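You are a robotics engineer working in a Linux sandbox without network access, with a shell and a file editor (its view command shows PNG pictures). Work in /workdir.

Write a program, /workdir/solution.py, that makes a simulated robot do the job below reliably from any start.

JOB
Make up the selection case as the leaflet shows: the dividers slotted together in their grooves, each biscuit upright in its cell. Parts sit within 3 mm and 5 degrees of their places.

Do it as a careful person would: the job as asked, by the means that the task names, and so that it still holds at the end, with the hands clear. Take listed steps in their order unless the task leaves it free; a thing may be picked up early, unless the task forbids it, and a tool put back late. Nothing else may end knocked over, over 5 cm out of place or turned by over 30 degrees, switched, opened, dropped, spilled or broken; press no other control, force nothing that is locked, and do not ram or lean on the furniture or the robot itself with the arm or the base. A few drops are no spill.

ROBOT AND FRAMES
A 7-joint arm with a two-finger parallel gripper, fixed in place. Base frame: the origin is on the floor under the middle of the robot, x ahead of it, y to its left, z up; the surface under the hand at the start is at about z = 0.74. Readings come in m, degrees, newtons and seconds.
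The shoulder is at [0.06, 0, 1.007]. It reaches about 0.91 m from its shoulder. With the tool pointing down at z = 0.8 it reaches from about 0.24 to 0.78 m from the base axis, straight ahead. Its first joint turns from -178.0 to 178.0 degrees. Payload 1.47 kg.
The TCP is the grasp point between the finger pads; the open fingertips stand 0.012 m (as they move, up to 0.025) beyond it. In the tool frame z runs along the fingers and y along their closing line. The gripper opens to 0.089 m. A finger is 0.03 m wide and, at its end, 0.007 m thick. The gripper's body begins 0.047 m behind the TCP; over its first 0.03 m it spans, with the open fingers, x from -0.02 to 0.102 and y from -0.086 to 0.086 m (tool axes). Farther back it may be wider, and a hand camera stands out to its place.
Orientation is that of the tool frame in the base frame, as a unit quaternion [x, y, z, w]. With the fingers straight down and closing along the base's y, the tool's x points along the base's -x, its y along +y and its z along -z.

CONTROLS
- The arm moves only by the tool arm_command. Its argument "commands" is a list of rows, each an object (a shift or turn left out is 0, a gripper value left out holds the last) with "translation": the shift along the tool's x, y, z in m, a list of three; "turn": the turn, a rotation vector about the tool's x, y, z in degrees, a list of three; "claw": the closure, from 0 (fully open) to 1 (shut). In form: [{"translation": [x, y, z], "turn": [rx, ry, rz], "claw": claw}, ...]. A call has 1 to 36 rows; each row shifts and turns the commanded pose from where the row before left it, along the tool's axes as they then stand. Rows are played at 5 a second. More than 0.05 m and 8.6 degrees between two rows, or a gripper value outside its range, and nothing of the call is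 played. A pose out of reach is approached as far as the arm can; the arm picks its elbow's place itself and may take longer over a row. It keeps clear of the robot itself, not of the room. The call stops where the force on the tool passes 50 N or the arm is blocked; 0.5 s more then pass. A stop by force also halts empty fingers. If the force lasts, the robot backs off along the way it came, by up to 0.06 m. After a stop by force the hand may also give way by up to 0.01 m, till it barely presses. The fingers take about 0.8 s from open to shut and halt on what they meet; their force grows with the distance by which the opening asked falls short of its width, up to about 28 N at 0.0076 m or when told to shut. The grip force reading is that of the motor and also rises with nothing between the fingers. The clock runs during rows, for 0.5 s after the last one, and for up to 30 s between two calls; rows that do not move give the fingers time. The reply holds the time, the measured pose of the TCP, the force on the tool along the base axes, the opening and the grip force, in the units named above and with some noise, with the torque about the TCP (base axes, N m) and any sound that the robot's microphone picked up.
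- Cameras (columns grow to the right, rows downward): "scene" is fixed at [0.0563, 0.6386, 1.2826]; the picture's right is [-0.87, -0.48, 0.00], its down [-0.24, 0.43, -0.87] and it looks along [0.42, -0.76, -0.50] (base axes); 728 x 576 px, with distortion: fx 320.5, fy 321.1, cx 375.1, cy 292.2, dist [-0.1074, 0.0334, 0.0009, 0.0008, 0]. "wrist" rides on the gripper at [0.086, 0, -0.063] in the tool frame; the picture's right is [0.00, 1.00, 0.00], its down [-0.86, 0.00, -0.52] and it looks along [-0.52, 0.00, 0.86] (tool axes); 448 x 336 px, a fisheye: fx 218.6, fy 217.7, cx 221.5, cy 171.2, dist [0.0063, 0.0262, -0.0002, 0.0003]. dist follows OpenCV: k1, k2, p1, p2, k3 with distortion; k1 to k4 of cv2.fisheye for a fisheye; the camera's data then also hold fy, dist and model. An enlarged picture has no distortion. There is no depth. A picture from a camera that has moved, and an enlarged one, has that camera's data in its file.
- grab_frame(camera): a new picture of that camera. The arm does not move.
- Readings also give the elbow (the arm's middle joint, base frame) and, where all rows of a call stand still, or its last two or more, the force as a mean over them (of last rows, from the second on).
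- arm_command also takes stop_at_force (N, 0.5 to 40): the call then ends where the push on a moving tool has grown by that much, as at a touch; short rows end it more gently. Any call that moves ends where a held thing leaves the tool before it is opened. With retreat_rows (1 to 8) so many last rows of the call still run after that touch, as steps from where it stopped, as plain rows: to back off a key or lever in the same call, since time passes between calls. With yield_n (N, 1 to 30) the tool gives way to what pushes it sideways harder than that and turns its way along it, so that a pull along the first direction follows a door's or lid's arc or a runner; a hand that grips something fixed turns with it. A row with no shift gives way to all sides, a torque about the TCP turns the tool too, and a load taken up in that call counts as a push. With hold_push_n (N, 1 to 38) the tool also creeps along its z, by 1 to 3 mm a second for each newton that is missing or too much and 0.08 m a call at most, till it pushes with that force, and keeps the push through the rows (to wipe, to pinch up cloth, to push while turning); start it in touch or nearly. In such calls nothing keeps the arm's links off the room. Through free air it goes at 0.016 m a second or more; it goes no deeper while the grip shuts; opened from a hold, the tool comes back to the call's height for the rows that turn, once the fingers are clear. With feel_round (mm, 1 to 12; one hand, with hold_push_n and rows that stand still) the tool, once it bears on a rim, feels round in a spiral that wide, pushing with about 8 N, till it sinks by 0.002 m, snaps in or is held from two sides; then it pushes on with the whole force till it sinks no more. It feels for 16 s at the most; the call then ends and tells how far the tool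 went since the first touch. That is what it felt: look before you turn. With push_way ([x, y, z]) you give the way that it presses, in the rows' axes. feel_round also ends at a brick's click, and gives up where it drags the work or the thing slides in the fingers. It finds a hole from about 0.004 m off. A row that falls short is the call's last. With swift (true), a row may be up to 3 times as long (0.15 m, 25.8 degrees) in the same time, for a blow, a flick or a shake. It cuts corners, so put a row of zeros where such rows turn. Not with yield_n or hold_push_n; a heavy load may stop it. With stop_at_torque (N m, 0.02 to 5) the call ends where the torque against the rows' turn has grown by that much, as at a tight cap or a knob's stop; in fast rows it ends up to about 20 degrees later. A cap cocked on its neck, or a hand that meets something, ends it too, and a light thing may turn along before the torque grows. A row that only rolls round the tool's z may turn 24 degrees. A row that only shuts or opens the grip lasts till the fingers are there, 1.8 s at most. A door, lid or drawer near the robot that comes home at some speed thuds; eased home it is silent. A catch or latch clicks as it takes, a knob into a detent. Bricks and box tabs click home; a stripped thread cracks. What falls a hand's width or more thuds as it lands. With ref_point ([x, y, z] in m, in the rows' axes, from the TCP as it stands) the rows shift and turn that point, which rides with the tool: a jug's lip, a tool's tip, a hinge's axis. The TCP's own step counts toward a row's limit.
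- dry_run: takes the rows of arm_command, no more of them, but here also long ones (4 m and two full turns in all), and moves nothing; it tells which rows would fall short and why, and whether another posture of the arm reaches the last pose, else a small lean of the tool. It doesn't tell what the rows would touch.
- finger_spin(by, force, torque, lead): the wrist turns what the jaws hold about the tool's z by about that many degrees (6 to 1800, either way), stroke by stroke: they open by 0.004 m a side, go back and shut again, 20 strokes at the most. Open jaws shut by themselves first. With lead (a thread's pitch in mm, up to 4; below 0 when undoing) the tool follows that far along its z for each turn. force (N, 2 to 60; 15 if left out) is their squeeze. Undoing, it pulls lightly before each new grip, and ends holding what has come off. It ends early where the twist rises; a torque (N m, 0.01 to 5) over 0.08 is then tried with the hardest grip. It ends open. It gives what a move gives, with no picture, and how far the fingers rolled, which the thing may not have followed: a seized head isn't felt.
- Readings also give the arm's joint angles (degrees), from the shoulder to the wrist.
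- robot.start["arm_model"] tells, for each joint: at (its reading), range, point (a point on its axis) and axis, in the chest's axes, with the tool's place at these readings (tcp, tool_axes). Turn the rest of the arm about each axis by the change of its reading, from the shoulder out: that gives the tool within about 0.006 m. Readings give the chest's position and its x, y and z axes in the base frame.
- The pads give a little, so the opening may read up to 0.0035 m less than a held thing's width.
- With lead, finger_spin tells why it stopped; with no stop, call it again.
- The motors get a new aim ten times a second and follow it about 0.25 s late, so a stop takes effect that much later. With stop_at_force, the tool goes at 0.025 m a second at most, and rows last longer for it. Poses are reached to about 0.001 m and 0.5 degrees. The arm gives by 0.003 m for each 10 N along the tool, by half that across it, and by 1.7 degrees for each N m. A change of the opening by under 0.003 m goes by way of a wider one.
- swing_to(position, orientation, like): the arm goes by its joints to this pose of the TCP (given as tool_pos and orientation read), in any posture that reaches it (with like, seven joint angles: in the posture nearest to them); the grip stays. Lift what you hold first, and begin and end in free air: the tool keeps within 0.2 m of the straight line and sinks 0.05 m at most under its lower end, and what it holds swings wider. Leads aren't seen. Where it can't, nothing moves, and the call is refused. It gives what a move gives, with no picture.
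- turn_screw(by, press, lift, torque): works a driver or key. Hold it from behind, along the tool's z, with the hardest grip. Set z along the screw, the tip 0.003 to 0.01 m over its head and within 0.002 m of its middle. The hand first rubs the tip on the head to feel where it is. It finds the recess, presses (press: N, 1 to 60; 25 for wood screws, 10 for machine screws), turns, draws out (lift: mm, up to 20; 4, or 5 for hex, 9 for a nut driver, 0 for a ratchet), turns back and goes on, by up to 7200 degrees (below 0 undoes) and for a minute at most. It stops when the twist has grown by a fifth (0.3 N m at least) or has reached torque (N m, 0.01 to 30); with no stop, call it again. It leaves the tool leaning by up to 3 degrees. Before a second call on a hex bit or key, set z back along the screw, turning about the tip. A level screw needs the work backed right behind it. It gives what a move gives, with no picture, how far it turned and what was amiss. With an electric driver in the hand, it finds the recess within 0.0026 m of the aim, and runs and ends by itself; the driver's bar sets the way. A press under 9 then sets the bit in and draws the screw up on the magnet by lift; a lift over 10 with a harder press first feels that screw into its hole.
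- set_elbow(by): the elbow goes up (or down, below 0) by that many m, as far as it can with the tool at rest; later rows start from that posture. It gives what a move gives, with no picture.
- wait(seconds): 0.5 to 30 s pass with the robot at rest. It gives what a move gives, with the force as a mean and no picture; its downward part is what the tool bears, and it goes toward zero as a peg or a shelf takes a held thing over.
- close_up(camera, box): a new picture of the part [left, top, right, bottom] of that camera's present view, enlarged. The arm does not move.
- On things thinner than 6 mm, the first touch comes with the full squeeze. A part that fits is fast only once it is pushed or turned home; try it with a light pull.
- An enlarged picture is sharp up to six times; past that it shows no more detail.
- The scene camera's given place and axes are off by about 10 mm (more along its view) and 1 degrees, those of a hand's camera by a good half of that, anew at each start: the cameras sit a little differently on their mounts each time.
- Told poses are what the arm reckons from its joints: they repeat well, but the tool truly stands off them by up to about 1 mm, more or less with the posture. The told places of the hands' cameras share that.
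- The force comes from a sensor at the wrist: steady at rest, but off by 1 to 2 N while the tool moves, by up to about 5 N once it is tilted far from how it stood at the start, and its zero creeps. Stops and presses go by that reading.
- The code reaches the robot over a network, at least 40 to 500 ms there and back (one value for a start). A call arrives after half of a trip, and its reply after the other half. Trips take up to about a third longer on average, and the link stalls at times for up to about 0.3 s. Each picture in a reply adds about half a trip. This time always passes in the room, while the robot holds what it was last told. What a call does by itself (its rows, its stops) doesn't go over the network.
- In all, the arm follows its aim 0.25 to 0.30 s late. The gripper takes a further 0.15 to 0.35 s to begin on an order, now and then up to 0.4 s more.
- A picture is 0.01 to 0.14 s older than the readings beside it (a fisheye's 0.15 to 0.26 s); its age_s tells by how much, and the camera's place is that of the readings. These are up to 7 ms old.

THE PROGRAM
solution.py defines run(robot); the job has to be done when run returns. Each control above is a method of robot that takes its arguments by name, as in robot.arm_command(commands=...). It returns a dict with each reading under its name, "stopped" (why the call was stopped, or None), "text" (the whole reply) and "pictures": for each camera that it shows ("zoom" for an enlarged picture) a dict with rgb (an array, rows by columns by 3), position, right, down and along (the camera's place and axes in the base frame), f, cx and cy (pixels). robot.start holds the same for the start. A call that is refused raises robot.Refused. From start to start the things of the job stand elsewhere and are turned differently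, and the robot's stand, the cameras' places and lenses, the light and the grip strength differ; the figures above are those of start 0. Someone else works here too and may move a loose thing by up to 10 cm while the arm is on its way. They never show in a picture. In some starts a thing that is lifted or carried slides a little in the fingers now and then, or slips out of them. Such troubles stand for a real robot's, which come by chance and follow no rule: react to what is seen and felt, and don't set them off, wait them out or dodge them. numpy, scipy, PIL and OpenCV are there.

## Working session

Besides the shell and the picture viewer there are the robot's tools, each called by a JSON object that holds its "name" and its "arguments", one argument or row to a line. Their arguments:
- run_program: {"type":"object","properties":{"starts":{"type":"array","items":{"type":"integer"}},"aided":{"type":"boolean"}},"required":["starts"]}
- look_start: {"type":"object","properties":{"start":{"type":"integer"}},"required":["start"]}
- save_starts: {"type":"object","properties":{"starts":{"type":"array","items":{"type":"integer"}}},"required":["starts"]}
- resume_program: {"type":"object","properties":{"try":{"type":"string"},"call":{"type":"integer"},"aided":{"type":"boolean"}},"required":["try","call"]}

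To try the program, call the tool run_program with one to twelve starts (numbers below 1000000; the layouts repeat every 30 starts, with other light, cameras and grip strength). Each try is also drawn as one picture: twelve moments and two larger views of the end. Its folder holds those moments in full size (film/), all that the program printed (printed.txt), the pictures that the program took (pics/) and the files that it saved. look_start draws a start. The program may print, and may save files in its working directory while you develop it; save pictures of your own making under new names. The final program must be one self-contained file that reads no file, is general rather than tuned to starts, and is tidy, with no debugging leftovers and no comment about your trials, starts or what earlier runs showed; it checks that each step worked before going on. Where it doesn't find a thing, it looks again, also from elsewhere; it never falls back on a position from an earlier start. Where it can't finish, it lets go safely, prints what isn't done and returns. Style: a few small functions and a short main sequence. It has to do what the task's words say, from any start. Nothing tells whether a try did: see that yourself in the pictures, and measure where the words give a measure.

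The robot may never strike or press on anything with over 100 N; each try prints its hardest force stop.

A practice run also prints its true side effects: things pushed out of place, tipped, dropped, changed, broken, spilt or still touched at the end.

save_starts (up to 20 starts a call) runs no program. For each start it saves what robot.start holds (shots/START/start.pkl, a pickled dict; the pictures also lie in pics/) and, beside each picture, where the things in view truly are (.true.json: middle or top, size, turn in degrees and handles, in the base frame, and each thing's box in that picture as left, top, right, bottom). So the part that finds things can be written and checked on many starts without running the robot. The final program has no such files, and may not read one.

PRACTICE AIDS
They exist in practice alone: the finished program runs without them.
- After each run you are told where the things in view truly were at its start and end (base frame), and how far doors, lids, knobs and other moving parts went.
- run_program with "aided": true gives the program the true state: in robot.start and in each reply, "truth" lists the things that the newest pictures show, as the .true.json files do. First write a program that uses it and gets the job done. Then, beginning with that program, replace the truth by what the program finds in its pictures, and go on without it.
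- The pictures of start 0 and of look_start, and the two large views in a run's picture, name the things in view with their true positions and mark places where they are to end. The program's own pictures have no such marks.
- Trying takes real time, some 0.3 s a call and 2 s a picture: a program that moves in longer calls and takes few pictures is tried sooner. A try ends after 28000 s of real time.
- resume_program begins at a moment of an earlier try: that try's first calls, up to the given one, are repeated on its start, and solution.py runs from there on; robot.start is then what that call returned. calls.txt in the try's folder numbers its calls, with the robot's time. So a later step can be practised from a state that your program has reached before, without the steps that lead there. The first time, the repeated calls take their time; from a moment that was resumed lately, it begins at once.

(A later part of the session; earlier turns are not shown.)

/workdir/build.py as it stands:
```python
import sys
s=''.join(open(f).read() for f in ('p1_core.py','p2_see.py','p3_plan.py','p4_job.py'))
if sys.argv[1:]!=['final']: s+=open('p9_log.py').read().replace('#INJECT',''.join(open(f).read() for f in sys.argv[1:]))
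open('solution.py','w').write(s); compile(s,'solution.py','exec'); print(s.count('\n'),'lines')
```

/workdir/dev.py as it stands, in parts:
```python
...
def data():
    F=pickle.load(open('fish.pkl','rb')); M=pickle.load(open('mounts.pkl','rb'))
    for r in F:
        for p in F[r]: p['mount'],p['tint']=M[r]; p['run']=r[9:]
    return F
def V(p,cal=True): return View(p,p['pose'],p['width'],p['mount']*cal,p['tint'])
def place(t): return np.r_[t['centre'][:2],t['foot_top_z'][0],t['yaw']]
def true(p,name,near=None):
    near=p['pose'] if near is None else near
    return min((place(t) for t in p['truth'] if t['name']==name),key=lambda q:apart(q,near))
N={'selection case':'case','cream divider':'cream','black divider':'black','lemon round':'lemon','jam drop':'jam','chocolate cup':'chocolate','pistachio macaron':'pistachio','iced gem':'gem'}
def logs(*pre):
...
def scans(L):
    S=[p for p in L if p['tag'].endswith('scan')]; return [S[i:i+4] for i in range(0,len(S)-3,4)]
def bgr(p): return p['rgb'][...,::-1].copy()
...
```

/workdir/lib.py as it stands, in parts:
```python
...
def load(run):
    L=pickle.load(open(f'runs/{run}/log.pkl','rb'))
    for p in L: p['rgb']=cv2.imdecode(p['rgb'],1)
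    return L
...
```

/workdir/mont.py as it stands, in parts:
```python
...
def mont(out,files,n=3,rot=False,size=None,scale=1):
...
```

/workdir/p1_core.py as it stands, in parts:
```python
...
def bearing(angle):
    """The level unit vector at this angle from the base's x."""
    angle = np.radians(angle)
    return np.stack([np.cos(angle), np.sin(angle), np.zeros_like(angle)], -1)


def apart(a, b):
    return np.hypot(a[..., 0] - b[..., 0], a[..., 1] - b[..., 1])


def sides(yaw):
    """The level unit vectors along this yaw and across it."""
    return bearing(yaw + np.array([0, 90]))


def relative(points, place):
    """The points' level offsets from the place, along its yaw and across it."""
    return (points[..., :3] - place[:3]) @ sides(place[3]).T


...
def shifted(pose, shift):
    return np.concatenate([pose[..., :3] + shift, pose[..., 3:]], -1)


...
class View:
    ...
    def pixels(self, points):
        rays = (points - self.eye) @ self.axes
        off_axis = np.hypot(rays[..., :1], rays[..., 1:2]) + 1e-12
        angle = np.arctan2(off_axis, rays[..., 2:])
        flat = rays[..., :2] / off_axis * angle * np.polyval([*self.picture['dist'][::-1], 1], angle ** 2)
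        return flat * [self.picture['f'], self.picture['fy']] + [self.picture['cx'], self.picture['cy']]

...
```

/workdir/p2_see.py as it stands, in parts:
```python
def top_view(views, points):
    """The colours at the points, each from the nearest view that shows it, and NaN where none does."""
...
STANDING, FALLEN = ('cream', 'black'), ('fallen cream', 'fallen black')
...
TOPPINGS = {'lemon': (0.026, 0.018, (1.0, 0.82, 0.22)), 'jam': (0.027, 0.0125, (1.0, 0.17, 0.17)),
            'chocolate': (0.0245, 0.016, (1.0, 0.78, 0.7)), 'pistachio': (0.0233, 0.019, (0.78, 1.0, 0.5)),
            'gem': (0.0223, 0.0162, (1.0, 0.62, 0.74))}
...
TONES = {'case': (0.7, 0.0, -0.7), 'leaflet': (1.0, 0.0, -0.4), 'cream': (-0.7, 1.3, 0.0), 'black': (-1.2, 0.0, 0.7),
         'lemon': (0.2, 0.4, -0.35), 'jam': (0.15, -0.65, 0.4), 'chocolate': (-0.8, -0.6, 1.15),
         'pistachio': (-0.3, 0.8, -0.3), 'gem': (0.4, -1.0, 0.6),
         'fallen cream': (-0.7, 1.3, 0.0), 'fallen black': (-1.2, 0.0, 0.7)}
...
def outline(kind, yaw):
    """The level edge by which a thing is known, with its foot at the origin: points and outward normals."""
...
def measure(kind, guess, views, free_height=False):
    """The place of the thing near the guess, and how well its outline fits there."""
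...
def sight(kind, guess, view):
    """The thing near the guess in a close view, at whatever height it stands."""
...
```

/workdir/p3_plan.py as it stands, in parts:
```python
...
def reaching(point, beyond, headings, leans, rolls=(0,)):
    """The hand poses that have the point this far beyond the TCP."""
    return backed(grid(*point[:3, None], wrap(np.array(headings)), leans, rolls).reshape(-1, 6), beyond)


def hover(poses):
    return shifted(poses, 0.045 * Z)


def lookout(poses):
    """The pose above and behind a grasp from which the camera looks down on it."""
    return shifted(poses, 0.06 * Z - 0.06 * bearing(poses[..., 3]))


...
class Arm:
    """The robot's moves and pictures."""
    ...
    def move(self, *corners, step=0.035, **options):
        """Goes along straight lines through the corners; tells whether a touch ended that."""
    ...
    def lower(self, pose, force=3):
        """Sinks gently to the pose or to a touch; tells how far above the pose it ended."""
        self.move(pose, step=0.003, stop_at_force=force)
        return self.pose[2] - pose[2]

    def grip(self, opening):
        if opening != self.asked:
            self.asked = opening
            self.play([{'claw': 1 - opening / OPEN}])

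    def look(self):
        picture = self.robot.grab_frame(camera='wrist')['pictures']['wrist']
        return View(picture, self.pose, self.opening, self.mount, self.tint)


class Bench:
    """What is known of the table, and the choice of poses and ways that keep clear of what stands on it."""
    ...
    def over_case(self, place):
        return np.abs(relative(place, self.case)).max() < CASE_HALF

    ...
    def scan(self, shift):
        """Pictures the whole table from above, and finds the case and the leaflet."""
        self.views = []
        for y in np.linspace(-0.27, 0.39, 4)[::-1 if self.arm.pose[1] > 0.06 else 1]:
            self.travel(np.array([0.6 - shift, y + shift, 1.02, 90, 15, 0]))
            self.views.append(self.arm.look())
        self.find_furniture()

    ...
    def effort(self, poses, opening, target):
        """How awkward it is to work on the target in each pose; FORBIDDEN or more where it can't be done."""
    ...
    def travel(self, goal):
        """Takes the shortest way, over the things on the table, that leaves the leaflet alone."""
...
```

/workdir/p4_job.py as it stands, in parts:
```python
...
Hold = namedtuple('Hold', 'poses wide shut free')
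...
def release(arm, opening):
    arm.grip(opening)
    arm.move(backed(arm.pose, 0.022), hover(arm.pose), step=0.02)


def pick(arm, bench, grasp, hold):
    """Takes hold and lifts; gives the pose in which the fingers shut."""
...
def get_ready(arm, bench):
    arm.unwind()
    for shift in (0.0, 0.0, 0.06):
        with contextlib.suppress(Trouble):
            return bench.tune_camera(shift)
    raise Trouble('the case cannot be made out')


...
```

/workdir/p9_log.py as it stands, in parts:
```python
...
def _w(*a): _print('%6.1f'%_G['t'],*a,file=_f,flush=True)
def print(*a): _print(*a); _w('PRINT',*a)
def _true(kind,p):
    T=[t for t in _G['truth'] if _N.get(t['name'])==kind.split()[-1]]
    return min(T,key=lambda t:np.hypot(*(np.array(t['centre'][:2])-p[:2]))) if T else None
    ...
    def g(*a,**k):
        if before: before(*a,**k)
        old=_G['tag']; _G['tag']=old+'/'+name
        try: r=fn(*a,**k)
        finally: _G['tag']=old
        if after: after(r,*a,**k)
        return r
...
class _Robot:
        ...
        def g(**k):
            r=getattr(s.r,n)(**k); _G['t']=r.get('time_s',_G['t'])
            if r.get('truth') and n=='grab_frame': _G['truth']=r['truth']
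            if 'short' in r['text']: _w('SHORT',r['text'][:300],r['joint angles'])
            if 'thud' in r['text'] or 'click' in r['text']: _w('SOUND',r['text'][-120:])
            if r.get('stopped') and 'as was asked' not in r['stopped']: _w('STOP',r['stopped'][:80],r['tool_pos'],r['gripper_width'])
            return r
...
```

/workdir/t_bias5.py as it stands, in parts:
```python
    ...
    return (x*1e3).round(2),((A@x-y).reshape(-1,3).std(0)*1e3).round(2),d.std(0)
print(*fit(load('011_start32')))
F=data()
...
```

View /workdir/pics/m.png

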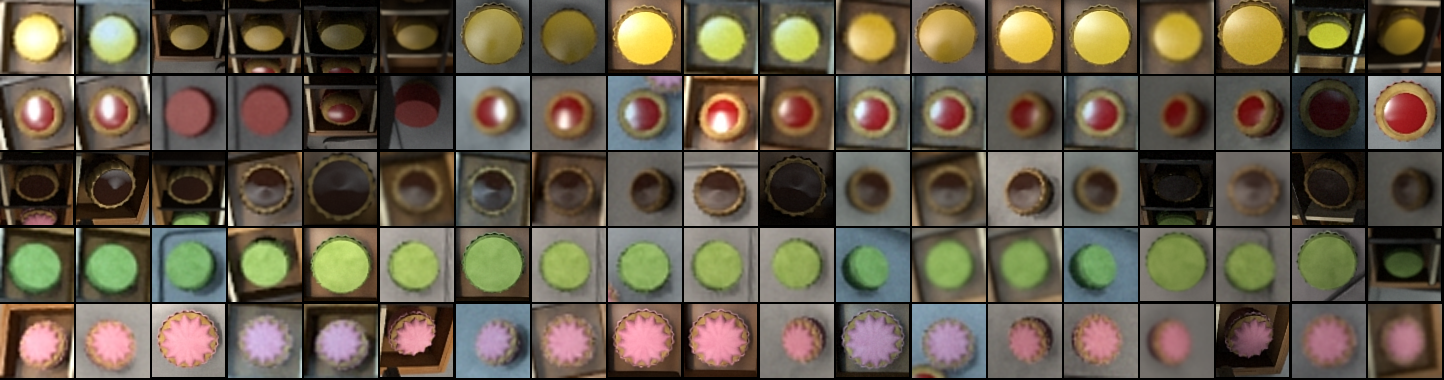

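```bash
cd /workdir && grep -A17 "INSTALL ('jam', 1" runs/012_start37/trace.txt | cut -c1-170; echo; grep -A8 "INSTALL ('jam', 1" runs/012_start48/trace.txt | cut -c1-150;  grep -h -B1 STOP runs/012*/trace.txt | sed 's/stopped in//; s/: the held.*now the//' | cut -c1-120
cat > t_x.py <<'E'
from dev import *
D=logs('012_start37','012_start48'); L=D['012_start37']
P=[p for p in L if 210<p['time']<262]
for p in P: print(p['i'],p['time'],p['tag'],[(t['centre'],t['tilt']) for t in p['truth'] if t['name']=='jam drop' and t['centre'][1]<0.15])
Q=[p for p in D['012_start48'] if p['part'][:2]==('jam',1)]
mont('pics/m.png',[bgr(p) for p in P if 'scan' not in p['tag']][-4:]+[bgr(p) for p in Q[:5] if p['pose'][1]<0],4,scale=0.9)
E
python3 t_x.py
```

```text
 208.5 INSTALL ('jam', 1, 0, 0)
 213.0   sight 36 jam [ 0.5612 -0.0775  0.742   0.    ] s0.37 err [ 0.2 -0.5 -2. ] dyaw -0.0 tilt 0
 214.6   measure 37 install jam [ 0.5607 -0.0768  0.7452  0.    ] s0.36 err [-0.3  0.2  1.2] dyaw -0.0 tilt 0
 219.8    lower [ 0.1 -0.4  0.6] [-0.3, 0.1, 0.1]
 224.2 PRINT Part(kind='jam', along=1, across=0, turn=0): the fingers did not get hold of it
 224.2 scan
 234.3   measure 41 scan case [0.6293 0.2556 0.74   2.65  ] s0.23 err [ 0.3 -0.4  0. ] dyaw 89.7 tilt 0
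 234.3 loose jam(0.56,-0.05)0.41 cho(0.60,0.06)0.38 cho(0.35,0.08)0.32 cho(0.63,0.22)0.26 cho(0.60,0.33)0.25 pis(0.59,0.00)0.53 pis(0.38,0.18)0.49 gem(0.53,0.07)0.50 gem(
 242.4   sight 42 jam [ 0.5622 -0.0468  0.742   0.    ] s0.36 err [ 0.2 -0.8 -2. ] dyaw -0.0 tilt 0
 244.0   measure 43 install jam [ 0.5613 -0.0459  0.7456  0.    ] s0.35 err [-0.7  0.1  1.6] dyaw -0.0 tilt 0
 248.1    lower [ 1.1  0.1 -0.6] [-0.2, 0.1, 0.2]
 251.4   picked [ 0.5624 -0.0458  0.7842 89.8379 -0.0812  0.0809] 0.0395 16.0
 253.5 STOP stopped in row 8: the held thing left the tool; the commanded pose is now the me [0.5889, 0.1243, 0.8284] 0.0369
 255.1 PRINT Part(kind='jam', along=1, across=0, turn=0): stopped in row 8: the held thing left the tool; the commanded pose is now the measured one
 255.1 scan
 265.7   measure 47 scan case [0.6293 0.2563 0.74   2.85  ] s0.22 err [0.3 0.3 0. ] dyaw 89.8 tilt 0
 265.7 loose cho(0.60,0.06)0.40 cho(0.35,0.08)0.30 cho(0.63,0.22)0.26 cho(0.71,0.29)0.23 pis(0.59,0.00)0.52 pis(0.38,0.18)0.49 gem(0.53,0.07)0.50 gem(0.66,-0.04)0.48 gem(
 265.7 scan

 232.8 INSTALL ('jam', 1, 0, 0)
 232.8 scan
 244.6   measure 39 scan case [ 0.7296  0.2052  0.74   -1.75  ] s0.23 err [-0.4  0.2  0. ] dyaw 0.2 tilt 0
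 244.6 loose cho(0.69,0.01)0.51 cho(0.47,0.19)0.43 cho(0.75,0.19)0.30 cho(0.70,0.22)0.29 pis(0.45,0.06)0.50 pis(0.46,-0.10)0.48 gem(0.77,0.02)0.52 gem
 244.6 scan
 259.1   measure 43 scan case [ 0.7312  0.2059  0.74   -1.8   ] s0.20 err [1.2 0.9 0. ] dyaw 0.2 tilt 0
 259.1 loose cho(0.69,0.01)0.52 cho(0.47,0.19)0.51 cho(0.76,0.22)0.39 cho(0.75,0.13)0.35 pis(0.46,-0.10)0.52 pis(0.45,0.06)0.50 pis(0.78,0.24)0.11 pis
 259.1 PRINT Part(kind='jam', along=1, across=0, turn=0): it is not to be found within reach
 259.1 INSTALL ('chocolate', 0, 1, 0)
 259.4   picked [  0.587   -0.1478   0.7824 -89.8381   0.0807  -0.2432] 0.0387 11.2
 261.9 STOP  row 9 me [0.5918, 0.0482, 0.829] 0.0337
--
 251.4   picked [ 0.5624 -0.0458  0.7842 89.8379 -0.0812  0.0809] 0.0395 16.0
 253.5 STOP  row 8 me [0.5889, 0.1243, 0.8284] 0.0369
--
 233.2    lower [-0.6 -0.1 -0.1] [0.0, 0.0, 0.2]
 236.8 STOP  row 5 me [0.6616, 0.1422, 0.8049] 0.0335
36 213.0 /install [([0.561, -0.077, 0.757], 0)]
37 214.6 /install [([0.561, -0.077, 0.757], 0)]
38 226.8 /install/scan [([0.562, -0.046, 0.757], 0)]
39 229.3 /install/scan [([0.562, -0.046, 0.757], 0)]
40 231.8 /install/scan [([0.562, -0.046, 0.757], 0)]
41 234.3 /install/scan [([0.562, -0.046, 0.757], 0)]
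42 242.4 /install [([0.562, -0.046, 0.757], 0)]
43 244.0 /install [([0.562, -0.046, 0.757], 0)]
44 258.1 /install/scan [([0.505, 0.007, 0.757], 180)]
45 260.6 /install/scan [([0.505, 0.007, 0.757], 180)]
```

View /workdir/pics/m.png

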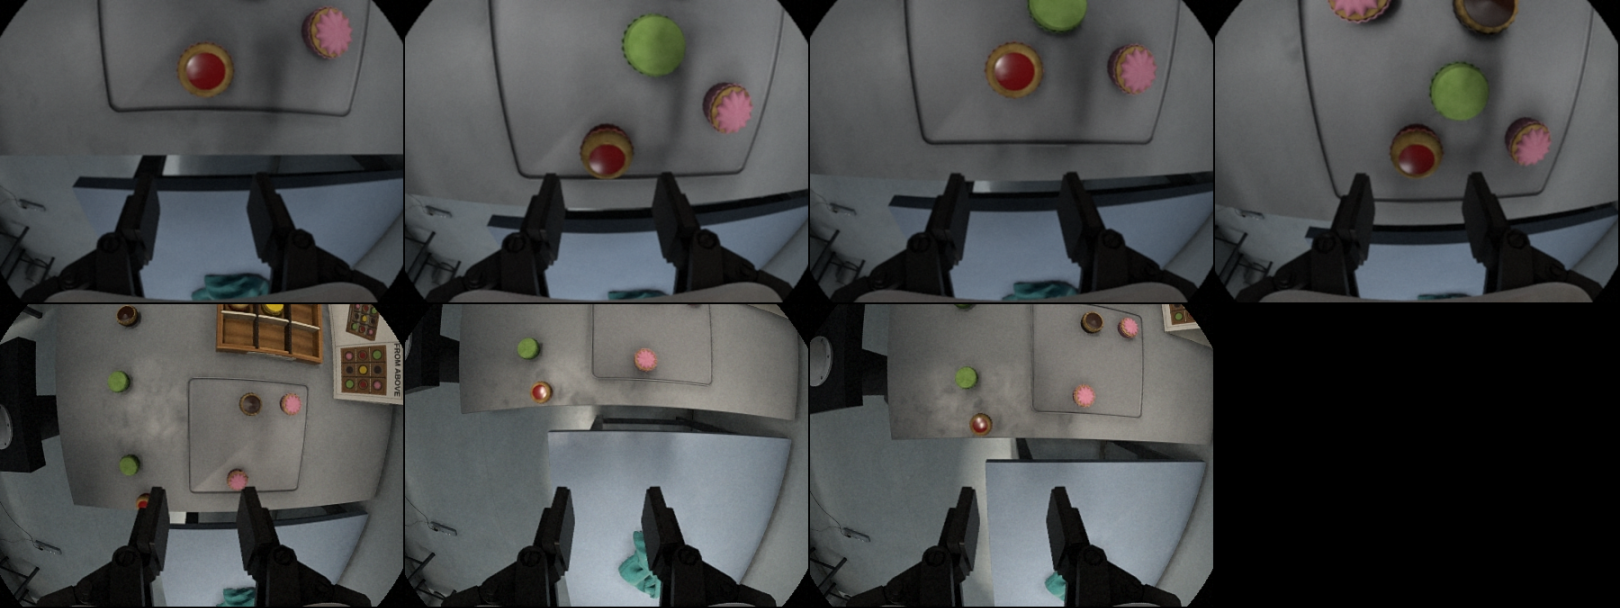

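```bash
cd /workdir && cat > t_col.py <<'E'
from dev import *
import os
if not os.path.exists('col2.pkl'):
    D=logs('012','011_start32'); rows=[]
    F=data()
    disc=np.multiply.outer(np.linspace(0.002,0.011,7),bearing(np.arange(0,360,15)))
    sets=[(S,'s') for L in D.values() for S in scans(L)]+[([p],'c') for L in D.values() for p in L if p['tag']=='/install' and p['width']>0.042]+[([p for p in L if p['tag']=='survey'],'s') for L in F.values()]
    for S,tag in sets:
        if not S: continue
        views=[V(p) for p in S]
        for k in TOPPINGS:
            for t in {tuple(place(t)) for p in S for t in p['truth'] if N.get(t['name'])==k and t['tilt']<5}:
                t=np.array(t)
                if tag=='c' and not (np.abs(relative(t,S[0]['pose'][:4])-[0.06,0])<0.02).all(): continue
                c=top_view(views,t[:3]+disc+0.025*Z)
                if np.isfinite(c).all(): rows.append((S[0]['run'],tag,k,c))
    pickle.dump(rows,open('col2.pkl','wb'))
rows=pickle.load(open('col2.pkl','rb')); K=list(TOPPINGS); y=np.array([K.index(r[2]) for r in rows])
for n,q in ((5,30),(5,10),(6,10),(7,10),(7,5),(6,5),(7,20)):
    X=np.array([np.percentile(r[3][:n].reshape(-1,3),q,axis=0) for r in rows]); X/=X.max(1,keepdims=True)
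    P=np.array([np.median(X[y==i],0) for i in range(5)]); d=np.linalg.norm(X[:,None]-P,axis=2); own=d[np.arange(len(y)),y]
    print(n,q,'wrong',[(K[a][:3],K[b][:3]) for a,b in zip(y,d.argmin(1)) if a!=b],'max',np.array([own[y==i].max() for i in range(5)]),'other min',np.array([d[y!=i,i].min() for i in range(5)]))
    if (n,q)==(7,10): print(P, np.array([np.percentile(own[y==i],97) for i in range(5)]))
E
python3 t_col.py
cat > t_div.py <<'E'
from dev import *
D=logs('012_start35','012_start38','012_start46'); ims=[]
for r,I in (('012_start35',(6,7)),('012_start46',(6,7)),('012_start38',(14,15))):
    for i in I:
        p=D[r][i]; t=true(p,'cream divider',p['pose'][:3]+0.03*bearing(p['pose'][3])); im=bgr(p)
        for q in V(p).pixels(t[:3]+outline('cream',t[3])[0][[0,8,54,62]]): cv2.circle(im,tuple(q.round().astype(int)),1,(255,0,0),-1)
        ims.append(im[:,110:340])
mont('pics/m.png',ims,6,scale=1.3)
E
python3 t_div.py; grep -A14 "INSTALL ('cream', 0, -0.5" runs/012_start38/trace.txt | grep -v fallen| cut -c1-130
```

```text
5 30 wrong [('cho', 'gem'), ('cho', 'gem'), ('lem', 'cho'), ('cho', 'gem'), ('lem', 'cho'), ('cho', 'gem'), ('cho', 'gem'), ('lem', 'cho'), ('cho', 'gem'), ('cho', 'gem'), ('lem', 'cho'), ('lem', 'cho'), ('jam', 'gem'), ('cho', 'lem'), ('lem', 'pis'), ('jam', 'gem'), ('cho', 'gem'), ('lem', 'pis'), ('jam', 'cho'), ('cho', 'lem'), ('cho', 'gem'), ('lem', 'cho'), ('jam', 'cho'), ('cho', 'lem'), ('cho', 'gem'), ('jam', 'gem'), ('cho', 'gem'), ('cho', 'gem'), ('cho', 'gem'), ('jam', 'gem'), ('cho', 'gem'), ('cho', 'gem'), ('cho', 'gem'), ('lem', 'cho'), ('cho', 'gem'), ('lem', 'pis'), ('jam', 'gem'), ('cho', 'gem'), ('gem', 'cho'), ('lem', 'pis'), ('jam', 'gem'), ('jam', 'gem'), ('jam', 'gem'), ('jam', 'gem'), ('jam', 'gem'), ('lem', 'pis'), ('lem',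 'pis'), ('cho', 'gem'), ('cho', 'gem'), ('cho', 'gem'), ('cho', 'gem'), ('cho', 'gem'), ('jam', 'gem'), ('cho', 'gem'), ('cho', 'gem'), ('jam', 'gem'), ('cho', 'gem'), ('jam', 'cho'), ('cho', 'lem'), ('cho', 'gem'), ('cho', 'gem'), ('cho', 'gem'), ('lem', 'pis'), ('gem', 'cho'), ('cho', 'lem'), ('jam', 'cho')] max [0.6  0.83 0.42 0.04 0.31] other min [0.3  0.39 0.06 0.18 0.07]
5 10 wrong [('cho', 'gem'), ('cho', 'gem'), ('lem', 'cho'), ('cho', 'lem'), ('lem', 'cho'), ('cho', 'lem'), ('lem', 'cho'), ('cho', 'lem'), ('lem', 'cho'), ('jam', 'cho'), ('cho', 'lem'), ('jam', 'cho'), ('jam', 'cho'), ('cho', 'lem'), ('lem', 'pis'), ('jam', 'cho'), ('cho', 'lem'), ('cho', 'lem'), ('lem', 'cho'), ('lem', 'pis'), ('jam', 'cho'), ('jam', 'cho'), ('lem', 'pis'), ('cho', 'gem'), ('lem', 'pis'), ('jam', 'cho'), ('jam', 'cho'), ('cho', 'lem'), ('cho', 'lem'), ('lem', 'pis'), ('cho', 'lem'), ('jam', 'cho')] max [0.57 0.68 0.37 0.04 0.3 ] other min [0.3  0.4  0.08 0.19 0.11]
6 10 wrong [('cho', 'gem'), ('cho', 'gem'), ('lem', 'cho'), ('cho', 'lem'), ('lem', 'cho'), ('cho', 'lem'), ('lem', 'cho'), ('cho', 'lem'), ('cho', 'lem'), ('lem', 'pis'), ('jam', 'cho'), ('cho', 'lem'), ('jam', 'cho'), ('jam', 'cho'), ('cho', 'lem'), ('lem', 'pis'), ('jam', 'cho'), ('cho', 'lem'), ('cho', 'lem'), ('cho', 'gem'), ('cho', 'lem'), ('lem', 'pis'), ('cho', 'gem'), ('cho', 'gem'), ('jam', 'cho'), ('jam', 'cho'), ('cho', 'lem'), ('cho', 'lem'), ('lem', 'pis'), ('cho', 'lem'), ('jam', 'cho')] max [0.55 0.57 0.37 0.05 0.29] other min [0.31 0.41 0.12 0.2  0.1 ]
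7 10 wrong [('cho', 'gem'), ('cho', 'gem'), ('lem', 'cho'), ('cho', 'lem'), ('cho', 'lem'), ('lem', 'pis'), ('cho', 'lem'), ('lem', 'pis'), ('cho', 'lem'), ('cho', 'lem'), ('lem', 'pis'), ('cho', 'lem'), ('jam', 'cho'), ('jam', 'cho'), ('cho', 'lem'), ('jam', 'cho'), ('cho', 'lem'), ('cho', 'lem'), ('cho', 'lem'), ('cho', 'lem'), ('cho', 'lem'), ('cho', 'lem'), ('cho', 'lem'), ('lem', 'pis'), ('cho', 'gem'), ('cho', 'lem'), ('jam', 'cho'), ('cho', 'lem'), ('cho', 'lem'), ('cho', 'lem'), ('jam', 'cho')] max [0.51 0.52 0.38 0.05 0.27] other min [0.31 0.4  0.11 0.2  0.11]
[[1.   0.85 0.25]
 [1.   0.15 0.16]
 [1.   0.72 0.64]
 [0.82 1.   0.52]
 [1.   0.64 0.74]] [0.28 0.35 0.35 0.03 0.06]
7 5 wrong [('cho', 'gem'), ('cho', 'gem'), ('cho', 'gem'), ('cho', 'gem'), ('cho', 'gem'), ('lem', 'pis'), ('lem', 'pis'), ('cho', 'lem'), ('lem', 'pis'), ('cho', 'lem'), ('cho', 'gem'), ('cho', 'lem'), ('cho', 'lem'), ('cho', 'gem'), ('cho', 'gem'), ('cho', 'gem'), ('cho', 'gem'), ('cho', 'gem'), ('cho', 'gem'), ('cho', 'lem'), ('cho', 'lem'), ('cho', 'lem'), ('lem', 'pis'), ('cho', 'gem'), ('cho', 'gem'), ('cho', 'gem'), ('cho', 'gem'), ('cho', 'gem'), ('cho', 'gem'), ('cho', 'gem'), ('cho', 'gem'), ('cho', 'gem'), ('cho', 'gem'), ('cho', 'gem'), ('cho', 'gem'), ('cho', 'gem'), ('cho', 'gem'), ('cho', 'gem'), ('cho', 'lem'), ('jam', 'cho'), ('cho', 'gem'), ('cho', 'lem'), ('cho', 'gem'), ('cho', 'gem'), ('cho', 'gem'), ('cho', 'gem'), ('cho', 'gem'), ('cho', 'gem'), ('cho', 'gem'), ('cho', 'lem')] max [0.48 0.46 0.38 0.05 0.25] other min [0.31 0.39 0.12 0.21 0.08]
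6 5 wrong [('cho', 'gem'), ('cho', 'gem'), ('cho', 'gem'), ('cho', 'gem'), ('lem', 'cho'), ('lem', 'pis'), ('lem', 'pis'), ('cho', 'lem'), ('cho', 'lem'), ('cho', 'lem'), ('jam', 'cho'), ('jam', 'cho'), ('cho', 'lem'), ('jam', 'cho'), ('cho', 'lem'), ('cho', 'gem'), ('cho', 'gem'), ('cho', 'gem'), ('cho', 'gem'), ('cho', 'gem'), ('cho', 'lem'), ('lem', 'pis'), ('cho', 'gem'), ('cho', 'gem'), ('cho', 'gem'), ('cho', 'gem'), ('cho', 'gem'), ('cho', 'gem'), ('cho', 'gem'), ('cho', 'gem'), ('cho', 'gem'), ('jam', 'cho'), ('cho', 'gem'), ('cho', 'gem'), ('cho', 'lem'), ('jam', 'cho'), ('cho', 'gem'), ('cho', 'lem'), ('cho', 'gem'), ('cho', 'gem'), ('cho', 'gem'), ('cho', 'gem'), ('cho', 'gem'), ('cho', 'gem'), ('cho', 'gem'), ('cho', 'gem'), ('cho', 'lem'), ('jam', 'cho')] max [0.52 0.51 0.37 0.05 0.27] other min [0.31 0.41 0.12 0.21 0.08]
7 20 wrong [('lem', 'cho'), ('cho', 'lem'), ('cho', 'lem'), ('lem', 'cho'), ('cho', 'lem'), ('lem', 'cho'), ('cho', 'lem'), ('lem', 'cho'), ('jam', 'gem'), ('cho', 'lem'), ('jam', 'gem'), ('cho', 'lem'), ('jam', 'gem'), ('cho', 'lem'), ('cho', 'lem'), ('lem', 'cho'), ('jam', 'gem'), ('cho', 'lem'), ('cho', 'lem'), ('cho', 'lem'), ('cho', 'lem'), ('cho', 'lem'), ('cho', 'lem'), ('lem', 'cho'), ('lem', 'pis'), ('jam', 'gem'), ('lem', 'pis'), ('jam', 'gem'), ('cho', 'lem'), ('jam', 'cho'), ('cho', 'lem'), ('lem', 'pis'), ('cho', 'lem'), ('jam', 'gem')] max [0.54 0.63 0.4  0.04 0.29] other min [0.3  0.4  0.11 0.19 0.11]
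 150.6 INSTALL ('cream', 0, -0.5, 0)
 155.3   sight 22 cream [  0.6125   0.4009   0.748  -87.45  ] s0.40 err [ 0.5 -0.1  0. ] dyaw -0.5 tilt 0
 157.4   measure 23 install cream [  0.6124   0.4002   0.7478 -87.35  ] s0.38 err [ 0.4 -0.8 -0.2] dyaw -0.4 tilt 0
 162.2    lower [0.4 0.6 0.3] [-0.1, -0.1, -0.4]
 165.6   picked [ 0.6127  0.4008  0.7802 92.593   0.0865  0.2412] 0.0038 25.7
 170.0   measure 24 install case [ 0.4968  0.166   0.74   -1.05  ] s0.45 err [-0.2 -0.   0. ] dyaw -0.0 tilt 0
 176.5    lower [0.6 0.  1.6] [0.0, -0.1, -0.2]
 183.2   sight 25 cream [ 0.4963  0.1352  0.746  -1.05  ] s0.42 err [-0.7  0.2  0. ] dyaw -0.1 tilt 0
 185.6   measure 26 install case [ 0.4972  0.1662  0.74   -1.05  ] s0.43 err [0.2 0.2 0. ] dyaw -0.0 tilt 0
 185.6   measure 26 install cream [ 0.4963  0.135   0.7464 -1.3   ] s0.41 err [-0.7  0.   0.4] dyaw -0.3 tilt 0
 185.6   SITS True cream [-0.3 -0.2  0.4] s0.41
 185.6 INSTALL ('black', 0.5, 0, 90)
 190.3   sight 27 black [  0.6926   0.4042   0.748  -87.4   ] s0.43 err [0.6 0.2 0. ] dyaw -0.4 tilt 0
```

View /workdir/pics/m.png

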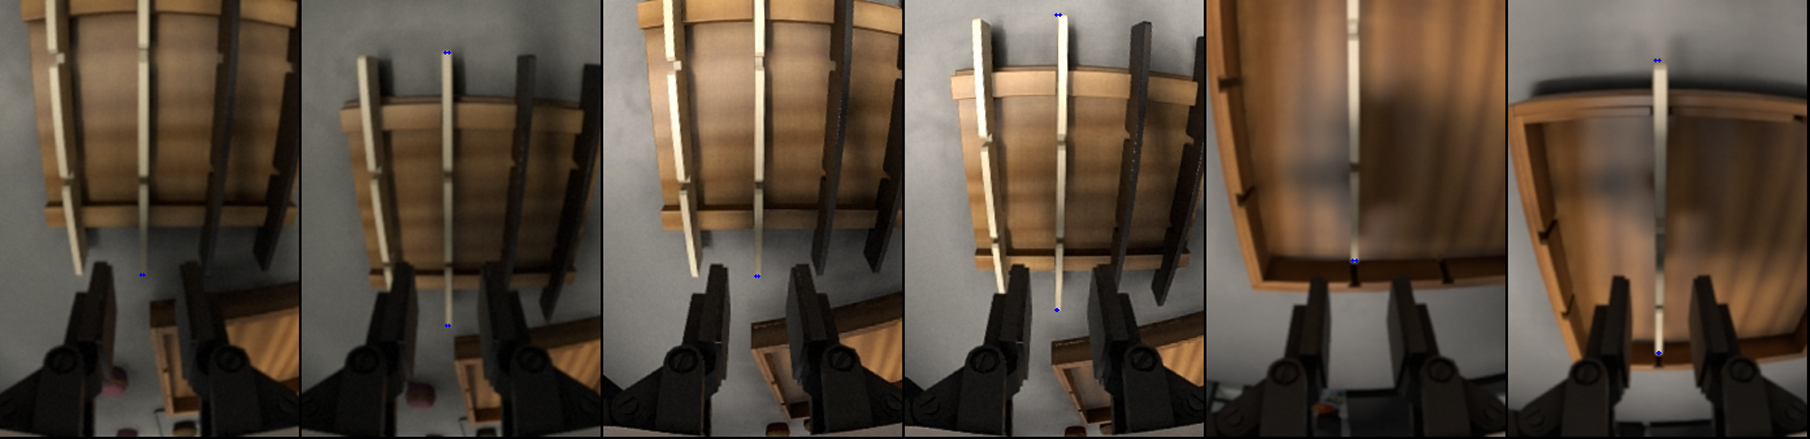

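```bash
cd /workdir && grep -A34 "INSTALL ('cream', 0, 0.5" runs/012_start38/trace.txt | grep -v -E "fallen|install case"| cut -c1-125; cat > t_div.py <<'E'
from dev import *
D=logs('012_start38'); ims=[]
for p in D['012_start38'][6:22]:
    if p['tag']!='/install': continue
    T=min((t for t in p['truth'] if t['name']=='cream divider'),key=lambda t:apart(place(t),p['pose'])); print(p['i'],p['width'],T['centre'],T['tilt'],T['foot_top_z'])
    if p['i']<14: ims.append(bgr(p)[:,110:340])
mont('pics/m.png',ims,6,scale=1.2)
E
python3 t_div.py
```

```text
  24.0 INSTALL ('cream', 0, 0.5, 0)
  36.2   sight 6 cream [  0.5714   0.4131   0.755  -87.45  ] s0.09 err [-0.6 14.1  7. ] dyaw -0.5 tilt 0
  36.2 scan
  52.0   measure 10 scan case [ 0.5003  0.1655  0.74   -1.25  ] s0.24 err [ 1.3 -0.5  0. ] dyaw -0.2 tilt 0
  52.0 loose cre(0.57,0.40)0.48 cre(0.61,0.40)0.44 cre(0.76,0.04)0.22 cre(0.54,0.14)0.20 bla(0.69,0.40)0.64 bla(0.65,0.40)0.5
  65.0   sight 11 cream [  0.5726   0.3874   0.748  -87.45  ] s0.40 err [  0.6 -11.6   0. ] dyaw -0.5 tilt 0
  67.0   measure 12 install cream [  0.5729   0.3805   0.739  -87.55  ] s0.32 err [  0.9 -18.5  -9. ] dyaw -0.5 tilt 0
  73.2    lower [0.7 0.4 2.3] [-0.6, -0.1, 0.4]
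  77.9   picked [ 0.5737  0.3809  0.7741 92.5933  0.3277  0.1547] 0.0038 25.4
  88.7    lower [2.4 0.9 4.1] [0.4, 0.1, 3.6]
  95.4   sight 14 cream [ 0.5177  0.1966  0.746  -1.3   ] s0.29 err [-2.3 -0.4  0. ] dyaw -0.3 tilt 8
  98.0   measure 15 install cream [ 0.5184  0.1966  0.7478 -1.4   ] s0.30 err [-1.6 -0.4  1.8] dyaw -0.4 tilt 8
  98.0   SITS False cream [18.2  0.5  1.8] s0.30
 104.2    lower [-0.2  0.4  0.6] [0.0, 0.1, -0.1]
 107.5   picked [ 0.5184  0.1968  0.7793 -1.2606 -0.1158  0.1133] 0.0038 26.1
 115.6    lower [0.1 0.3 3.7] [-0.2, -0.3, 0.0]
 122.1   sight 17 cream [ 0.5097  0.196   0.755  -1.6   ] s0.43 err [ 7.7 -0.   9. ] dyaw -0.6 tilt 7
 124.3   measure 18 install cream [ 0.5056  0.1959  0.7499 -1.85  ] s0.18 err [ 3.6 -0.1  3.9] dyaw -0.8 tilt 7
 124.3   SITS False cream [ 5.7 -0.6  3.9] s0.18
 130.5    lower [-0.4  0.  -0.7] [0.0, -0.2, -0.1]
 133.8   picked [ 0.5052  0.1959  0.7812 -1.9479 -0.0058  0.3437] 0.0038 26.0
 141.9    lower [0.4 0.4 4. ] [0.0, 0.0, -0.5]
 148.3   sight 20 cream [ 0.4972  0.1969  0.746  -1.15  ] s0.35 err [ 0.2 -0.1  0. ] dyaw -0.2 tilt 0
 150.6   measure 21 install cream [ 0.4974  0.1969  0.7466 -1.15  ] s0.38 err [ 0.4 -0.1  0.6] dyaw -0.2 tilt 0
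6 0.0262 [0.572, 0.399, 0.76] 0 [0.748, 0.772]
11 0.0262 [0.572, 0.399, 0.76] 0 [0.748, 0.772]
12 0.0262 [0.572, 0.399, 0.76] 0 [0.748, 0.772]
13 0.0038 [0.519, 0.196, 0.813] 0 [0.8, 0.825]
14 0.0259 [0.52, 0.197, 0.771] 8 [0.746, 0.797]
15 0.0259 [0.52, 0.197, 0.771] 8 [0.746, 0.797]
16 0.0038 [0.501, 0.197, 0.815] 9 [0.789, 0.841]
17 0.0259 [0.502, 0.196, 0.77] 7 [0.746, 0.794]
18 0.0259 [0.502, 0.196, 0.77] 7 [0.746, 0.794]
19 0.0038 [0.496, 0.197, 0.811] 8 [0.787, 0.836]
20 0.0259 [0.497, 0.197, 0.758] 0 [0.746, 0.77]
21 0.0259 [0.497, 0.197, 0.758] 0 [0.746, 0.77]
```

View /workdir/pics/m.png

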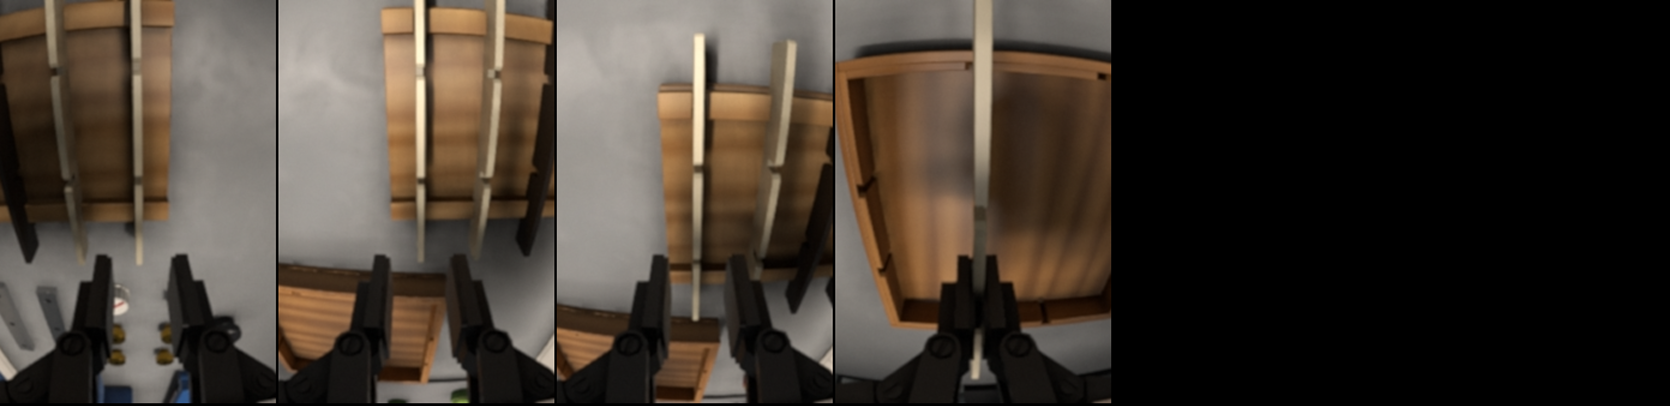

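```bash
cd /workdir && cat > t_div2.py <<'E'
from dev import *
import os
if not os.path.exists('div.pkl'):
    rows=[]
    for L in list(logs('012','011_start32').values())+list(data().values()):
        for p in L:
            k=p['part'][0] if p.get('part') else p['tag'].split()[1] if p['tag'].startswith('hover ') else None
            if k in STANDING and 0.019<p['width']<0.03 and p['pose'][2]<0.86:
                T=min((t for t in p['truth'] if N.get(t['name'])==k),key=lambda t:apart(place(t),p['pose']))
                if apart(place(T),p['pose'])<0.015 and T['tilt']<2: rows.append((p,k,place(T)))
    pickle.dump(rows,open('div.pkl','wb'))
rows=pickle.load(open('div.pkl','rb'))
def ev(kind):
    rng=np.random.default_rng(0); out=[]
    for p,k,t in rows:
        if k!=kind: continue
        v=V(p); g=t.copy(); g[:3]+=rng.uniform(-1,1,2)*[0.008,0.003]@sides(t[3]); g[3]+=rng.uniform(-1.5,1.5)
        s=sight(k,g,v); m=measure(k,s.place,[v],True)
        out.append(np.r_[relative(m.place,t)*1e3,(m.place[2]-t[2])*1e3,s.score,m.score,t[2]>0.747])
    o=np.array(out)
    for r in (1,0):
        q=o[o[:,5]==r]; bad=(np.abs(q[:,:3])>[2.5,2,4]).any(1); g=q[~bad]
        print('  rack' if r else '  case',len(q),'bad',bad.sum(),'mean',g[:,:3].mean(0),'sd',g[:,:3].std(0),'low',np.sort(g[:,3:5].min(1))[:3],q[bad][:3,[0,2,4]].tolist() and q[bad][:3,[0,2,4]].round(2).tolist())
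if __name__=='__main__':
    for tn in ((-0.7,1.3,0),(-1.0,1.8,-0.35),(-1.2,2.2,-0.6),(-1.0,2.0,-0.7),(-1.4,2.6,-0.95)):
        TONES['cream']=tn; print(tn); ev('cream')
    print('black'); ev('black')
E
python3 t_div2.py
```

```text
(-0.7, 1.3, 0)
  rack 65 bad 5 mean [0.1  0.06 0.18] sd [0.69 0.57 0.78] low [0.27 0.27 0.3 ] [[20.53, 12.3, 0.52], [12.59, 7.9, 0.51], [13.7, 10.5, 0.5]]
  case 25 bad 4 mean [0.21 0.12 0.6 ] sd [0.57 0.39 0.45] low [0.21 0.22 0.26] [[22.11, 14.6, 0.59], [18.67, 12.5, 0.57], [14.95, 9.9, 0.58]]
(-1.0, 1.8, -0.35)
  rack 65 bad 3 mean [0.05 0.06 0.21] sd [0.73 0.56 0.81] low [0.25 0.28 0.29] [[20.53, 12.3, 0.48], [12.59, 7.9, 0.47], [0.95, 5.7, 0.51]]
  case 25 bad 4 mean [0.23 0.15 0.69] sd [0.57 0.39 0.55] low [0.18 0.22 0.27] [[22.11, 14.6, 0.56], [21.17, 14.1, 0.55], [22.05, 14.1, 0.55]]
(-1.2, 2.2, -0.6)
  rack 65 bad 3 mean [0.03 0.08 0.28] sd [0.76 0.58 0.81] low [0.25 0.28 0.29] [[20.53, 12.3, 0.47], [12.59, 7.9, 0.46], [1.05, 6.7, 0.49]]
  case 25 bad 3 mean [0.21 0.13 0.68] sd [0.58 0.37 0.54] low [0.16 0.23 0.28] [[22.11, 14.6, 0.55], [21.17, 14.1, 0.53], [22.05, 14.1, 0.54]]
(-1.0, 2.0, -0.7)
  rack 65 bad 3 mean [0.01 0.08 0.3 ] sd [0.75 0.58 0.72] low [0.22 0.23 0.25] [[17.82, 12.8, 0.37], [12.19, 7.7, 0.41], [0.85, 5.7, 0.42]]
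  case 25 bad 2 mean [0.28 0.11 0.7 ] sd [0.58 0.41 0.54] low [0.14 0.25 0.26] [[21.17, 14.1, 0.47], [22.05, 14.1, 0.45]]
(-1.4, 2.6, -0.95)
  rack 65 bad 2 mean [0.   0.09 0.32] sd [0.79 0.57 0.75] low [0.22 0.23 0.24] [[12.19, 7.7, 0.4], [0.95, 5.7, 0.42]]
  case 25 bad 2 mean [0.32 0.15 0.88] sd [0.66 0.4  0.5 ] low [0.12 0.26 0.34] [[21.87, 14.6, 0.47], [22.35, 14.3, 0.45]]
black
  rack 62 bad 8 mean [-0.11  0.16 -0.05] sd [0.57 0.53 1.  ] low [0.36 0.4  0.4 ] [[-1.05, 6.3, 0.63], [-0.22, 6.9, 0.52], [4.63, 9.0, 0.51]]
  case 24 bad 0 mean [-0.52  0.05  1.83] sd [1.37 0.66 0.67] low [0.39 0.42 0.43] []
```

```bash
cd /workdir && cat > inj_turn.py <<'E'
def run(robot):
    arm=Arm(robot); bench=Bench(arm); get_ready(arm,bench)
    def tr(kind,p):
        t=_true(kind,p); return np.r_[t['centre'][:2],t['foot_top_z'][0],t['yaw']],t['tilt']
    def pics(kind,p,h):
        g=reaching(p[:3]+0.0155*Z,0.0237,[h],[0])[0]
        _G['tag']='/lookout'; bench.travel(lookout(g)); arm.grip(0.054); arm.look(); p,tilt=tr(kind,p)
        g=reaching(p[:3]+0.0155*Z,0.0237,[h],[0])[0]
        _G['tag']='/hover'; bench.travel(hover(g)); arm.look(); _G['tag']=''; return tr(kind,p)
    state={}
    for kind in TOPPINGS:
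        best=None
        for t in bench.loose:
            if t.kind!=kind or t.score<0.33 or bench.over_case(t.place): continue
            H=range(-150,151,10); c=t.place[:3]+0.02*Z
            e=bench.effort(reaching(c,0.016,H,[-25]),0.054,t.place)+bench.effort(reaching(c,0.016,H,[55]),0.054,t.place)
            if best is None or e.min()<best[0]: best=(e.min(),t.place,H[e.argmin()])
        _w(kind,best)
        if best and best[0]<160: state[kind]=best[1:]
    for k in range(4):
        for kind,(p,h) in list(state.items()):
            _G['part']=(kind,k,0)
            try:
                p,tilt=pics(kind,p,np.clip(h+(0,90,20,45)[k]*(-1 if h>0 else 1),-100,100))
                a,b=reaching(p[:3]+0.017*Z,0.016,[h],[-25,55])
                g=pick(arm,bench,a,Hold(None,0.054,0.033,0.054)); w=arm.opening
                arm.move(shifted(b,0.02*Z)); s=arm.lower(shifted(b,-0.004*Z),force=2); release(arm,0.054); arm.look(); q,t2=tr(kind,p)
                _w('STROKE',kind,k,'tilt',tilt,'->',t2,'w',w,'short %.1f'%(s*1e3),'moved',(relative(q,np.r_[p[:3],h])*1e3).round(),_true(kind,p)['foot_top_z'],'joints',arm.reading['joint angles'])
                state[kind]=(q,h)
            except Trouble as e: _w('STROKE',kind,k,e)
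        if k<3: bench.scan(0.02*k)
    bench.travel(np.array([0.5,0,1,90,0,0]))
E
python3 build.py inj_turn.py
```

```text
981 lines
```

{"name": "run_program", "arguments": {
  "starts": [61,66,75],
  "aided": true
}}

```text
start 61: the program ran to its end; ended at 495 s after 262 calls; force stops 0; side effects: none; picture: runs/013_start61/film.png
truly, at the start (base frame, m): selection case middle [0.594, 0.262, 0.755], turned -94.0 degrees; cream divider middle [0.533, 0.494, 0.76], turned -97.0 degrees; cream divider middle [0.572, 0.489, 0.76], turned -97.0 degrees; black divider middle [0.612, 0.484, 0.76], turned -97.0 degrees; black divider middle [0.652, 0.48, 0.76], turned -97.0 degrees; iced gem middle [0.428, 0.309, 0.754], turned 7.0 degrees; chocolate cup middle [0.356, 0.217, 0.754], turned -145.0 degrees; pistachio macaron middle [0.508, 0.075, 0.757], turned 169.0 degrees; jam drop middle [0.587, -0.146, 0.754], turned -158.0 degrees; lemon round middle [0.729, -0.124, 0.754], turned 49.0 degrees; jam drop middle [0.374, 0.059, 0.754], turned -135.0 degrees; pistachio macaron middle [0.764, -0.036, 0.754], turned 180.0 degrees; chocolate cup middle [0.434, -0.073, 0.754], turned -74.0 degrees; iced gem middle [0.607, 0.052, 0.757], turned 152.0 degrees; baking tray middle [0.593, -0.002, 0.744], turned -90.0 degrees
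truly, at the end (base frame, m): selection case middle [0.619, 0.245, 0.755], turned -94.0 degrees; cream divider middle [0.533, 0.494, 0.76], turned -97.0 degrees; cream divider middle [0.572, 0.489, 0.76], turned -97.0 degrees; black divider middle [0.612, 0.484, 0.76], turned -97.0 degrees; black divider middle [0.652, 0.48, 0.76], turned -97.0 degrees; iced gem middle [0.428, 0.309, 0.754], turned 7.0 degrees; chocolate cup middle [0.357, 0.219, 0.754], turned -146.0 degrees; pistachio macaron middle [0.503, 0.095, 0.76], turned 169.0 degrees; jam drop middle [0.587, -0.146, 0.754], turned -158.0 degrees; lemon round middle [0.733, -0.118, 0.759], turned -13.0 degrees; jam drop middle [0.371, 0.18, 0.759], turned -174.0 degrees; pistachio macaron middle [0.764, -0.036, 0.754], turned 180.0 degrees; chocolate cup middle [0.434, -0.073, 0.754], turned -74.0 degrees; iced gem middle [0.609, 0.079, 0.757], turned 146.0 degrees; baking tray middle [0.601, 0.004, 0.744], turned -90.0 degrees; selection leaflet middle [0.84, 0.239, 0.873], turned -92.0 degrees

start 66: the program ran to its end; ended at 508 s after 264 calls; force stops 0; side effects: none; picture: runs/013_start66/film.png
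truly, at the start (base frame, m): selection case middle [0.504, 0.156, 0.755], turned -90.0 degrees; cream divider middle [0.552, 0.373, 0.76], turned -71.0 degrees; cream divider middle [0.589, 0.386, 0.76], turned -71.0 degrees; black divider middle [0.627, 0.399, 0.76], turned -71.0 degrees; black divider middle [0.665, 0.412, 0.76], turned -71.0 degrees; iced gem middle [0.86, -0.156, 0.754], turned 12.0 degrees; chocolate cup middle [0.676, 0.221, 0.754], turned 126.0 degrees; pistachio macaron middle [0.672, -0.164, 0.757], turned 44.0 degrees; jam drop middle [0.532, -0.108, 0.757], turned -142.0 degrees; lemon round middle [0.777, -0.128, 0.754], turned 124.0 degrees; jam drop middle [0.406, -0.119, 0.754], turned -163.0 degrees; pistachio macaron middle [0.431, -0.216, 0.754], turned -114.0 degrees; chocolate cup middle [0.614, -0.236, 0.754], turned 159.0 degrees; iced gem middle [0.396, -0.047, 0.754], turned -14.0 degrees; baking tray middle [0.593, -0.102, 0.744], turned -90.0 degrees; divider rack middle [0.608, 0.393, 0.748], turned -71.0 degrees
truly, at the end (base frame, m): selection case middle [0.504, 0.156, 0.755], turned -90.0 degrees; cream divider middle [0.552, 0.373, 0.76], turned -71.0 degrees; cream divider middle [0.589, 0.386, 0.76], turned -71.0 degrees; black divider middle [0.627, 0.399, 0.76], turned -71.0 degrees; black divider middle [0.665, 0.412, 0.76], turned -71.0 degrees; iced gem middle [0.86, -0.156, 0.754], turned 12.0 degrees; chocolate cup middle [0.614, -0.189, 0.763], turned 120.0 degrees; pistachio macaron middle [0.674, -0.137, 0.757], turned 34.0 degrees; jam drop middle [0.613, -0.122, 0.763], turned -173.0 degrees; lemon round middle [0.777, -0.128, 0.754], turned 124.0 degrees; jam drop middle [0.406, -0.119, 0.754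], turned -163.0 degrees; pistachio macaron middle [0.431, -0.216, 0.754], turned -114.0 degrees; chocolate cup middle [0.615, -0.237, 0.754], turned 159.0 degrees; iced gem middle [0.394, -0.031, 0.754], turned -11.0 degrees; baking tray middle [0.603, -0.096, 0.744], turned -88.0 degrees; selection leaflet middle [0.863, 0.167, 0.873], turned -93.0 degrees

start 75: the program ran to its end; ended at 646 s after 314 calls; force stops 0; side effects: none; picture: runs/013_start75/film.png
truly, at the start (base frame, m): selection case middle [0.582, 0.217, 0.755], turned -88.0 degrees; cream divider middle [0.507, 0.479, 0.76], turned -100.0 degrees; cream divider middle [0.546, 0.472, 0.76], turned -100.0 degrees; black divider middle [0.586, 0.465, 0.76], turned -100.0 degrees; black divider middle [0.625, 0.459, 0.76], turned -100.0 degrees; iced gem middle [0.672, 0.037, 0.757], turned 166.0 degrees; chocolate cup middle [0.575, -0.199, 0.754], turned -26.0 degrees; pistachio macaron middle [0.604, -0.047, 0.757], turned -154.0 degrees; jam drop middle [0.367, 0.069, 0.754], turned -100.0 degrees; lemon round middle [0.668, -0.139, 0.757], turned 15.0 degrees; jam drop middle [0.439, -0.029, 0.754], turned -148.0 degrees; pistachio macaron middle [0.671, -0.053, 0.757], turned -173.0 degrees; chocolate cup middle [0.785, -0.083, 0.754], turned 176.0 degrees; iced gem middle [0.416, 0.166, 0.754], turned -52.0 degrees; baking tray middle [0.593, -0.052, 0.744], turned -90.0 degrees
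truly, at the end (base frame, m): selection case middle [0.582, 0.217, 0.755], turned -88.0 degrees; cream divider middle [0.507, 0.479, 0.76], turned -100.0 degrees; cream divider middle [0.546, 0.472, 0.76], turned -100.0 degrees; black divider middle [0.586, 0.465, 0.76], turned -100.0 degrees; black divider middle [0.625, 0.459, 0.76], turned -100.0 degrees; iced gem middle [0.674, 0.04, 0.759], turned -169.0 degrees; chocolate cup middle [0.575, -0.18, 0.758], turned -34.0 degrees; pistachio macaron middle [0.606, -0.046, 0.757], turned -154.0 degrees; jam drop middle [0.368, 0.09, 0.754], turned -101.0 degrees; lemon round middle [0.622, -0.127, 0.763], turned 31.0 degrees; jam drop middle [0.439, -0.029, 0.754], turned -148.0 degrees; pistachio macaron middle [0.675, -0.034, 0.757], turned -169.0 degrees; chocolate cup middle [0.785, -0.083, 0.754], turned 176.0 degrees; iced gem middle [0.593, -0.102, 0.757], turned -22.0 degrees; baking tray middle [0.594, -0.051, 0.744], turned -90.0 degrees; selection leaflet middle [0.833, 0.2, 0.873], turned -89.0 degrees
```

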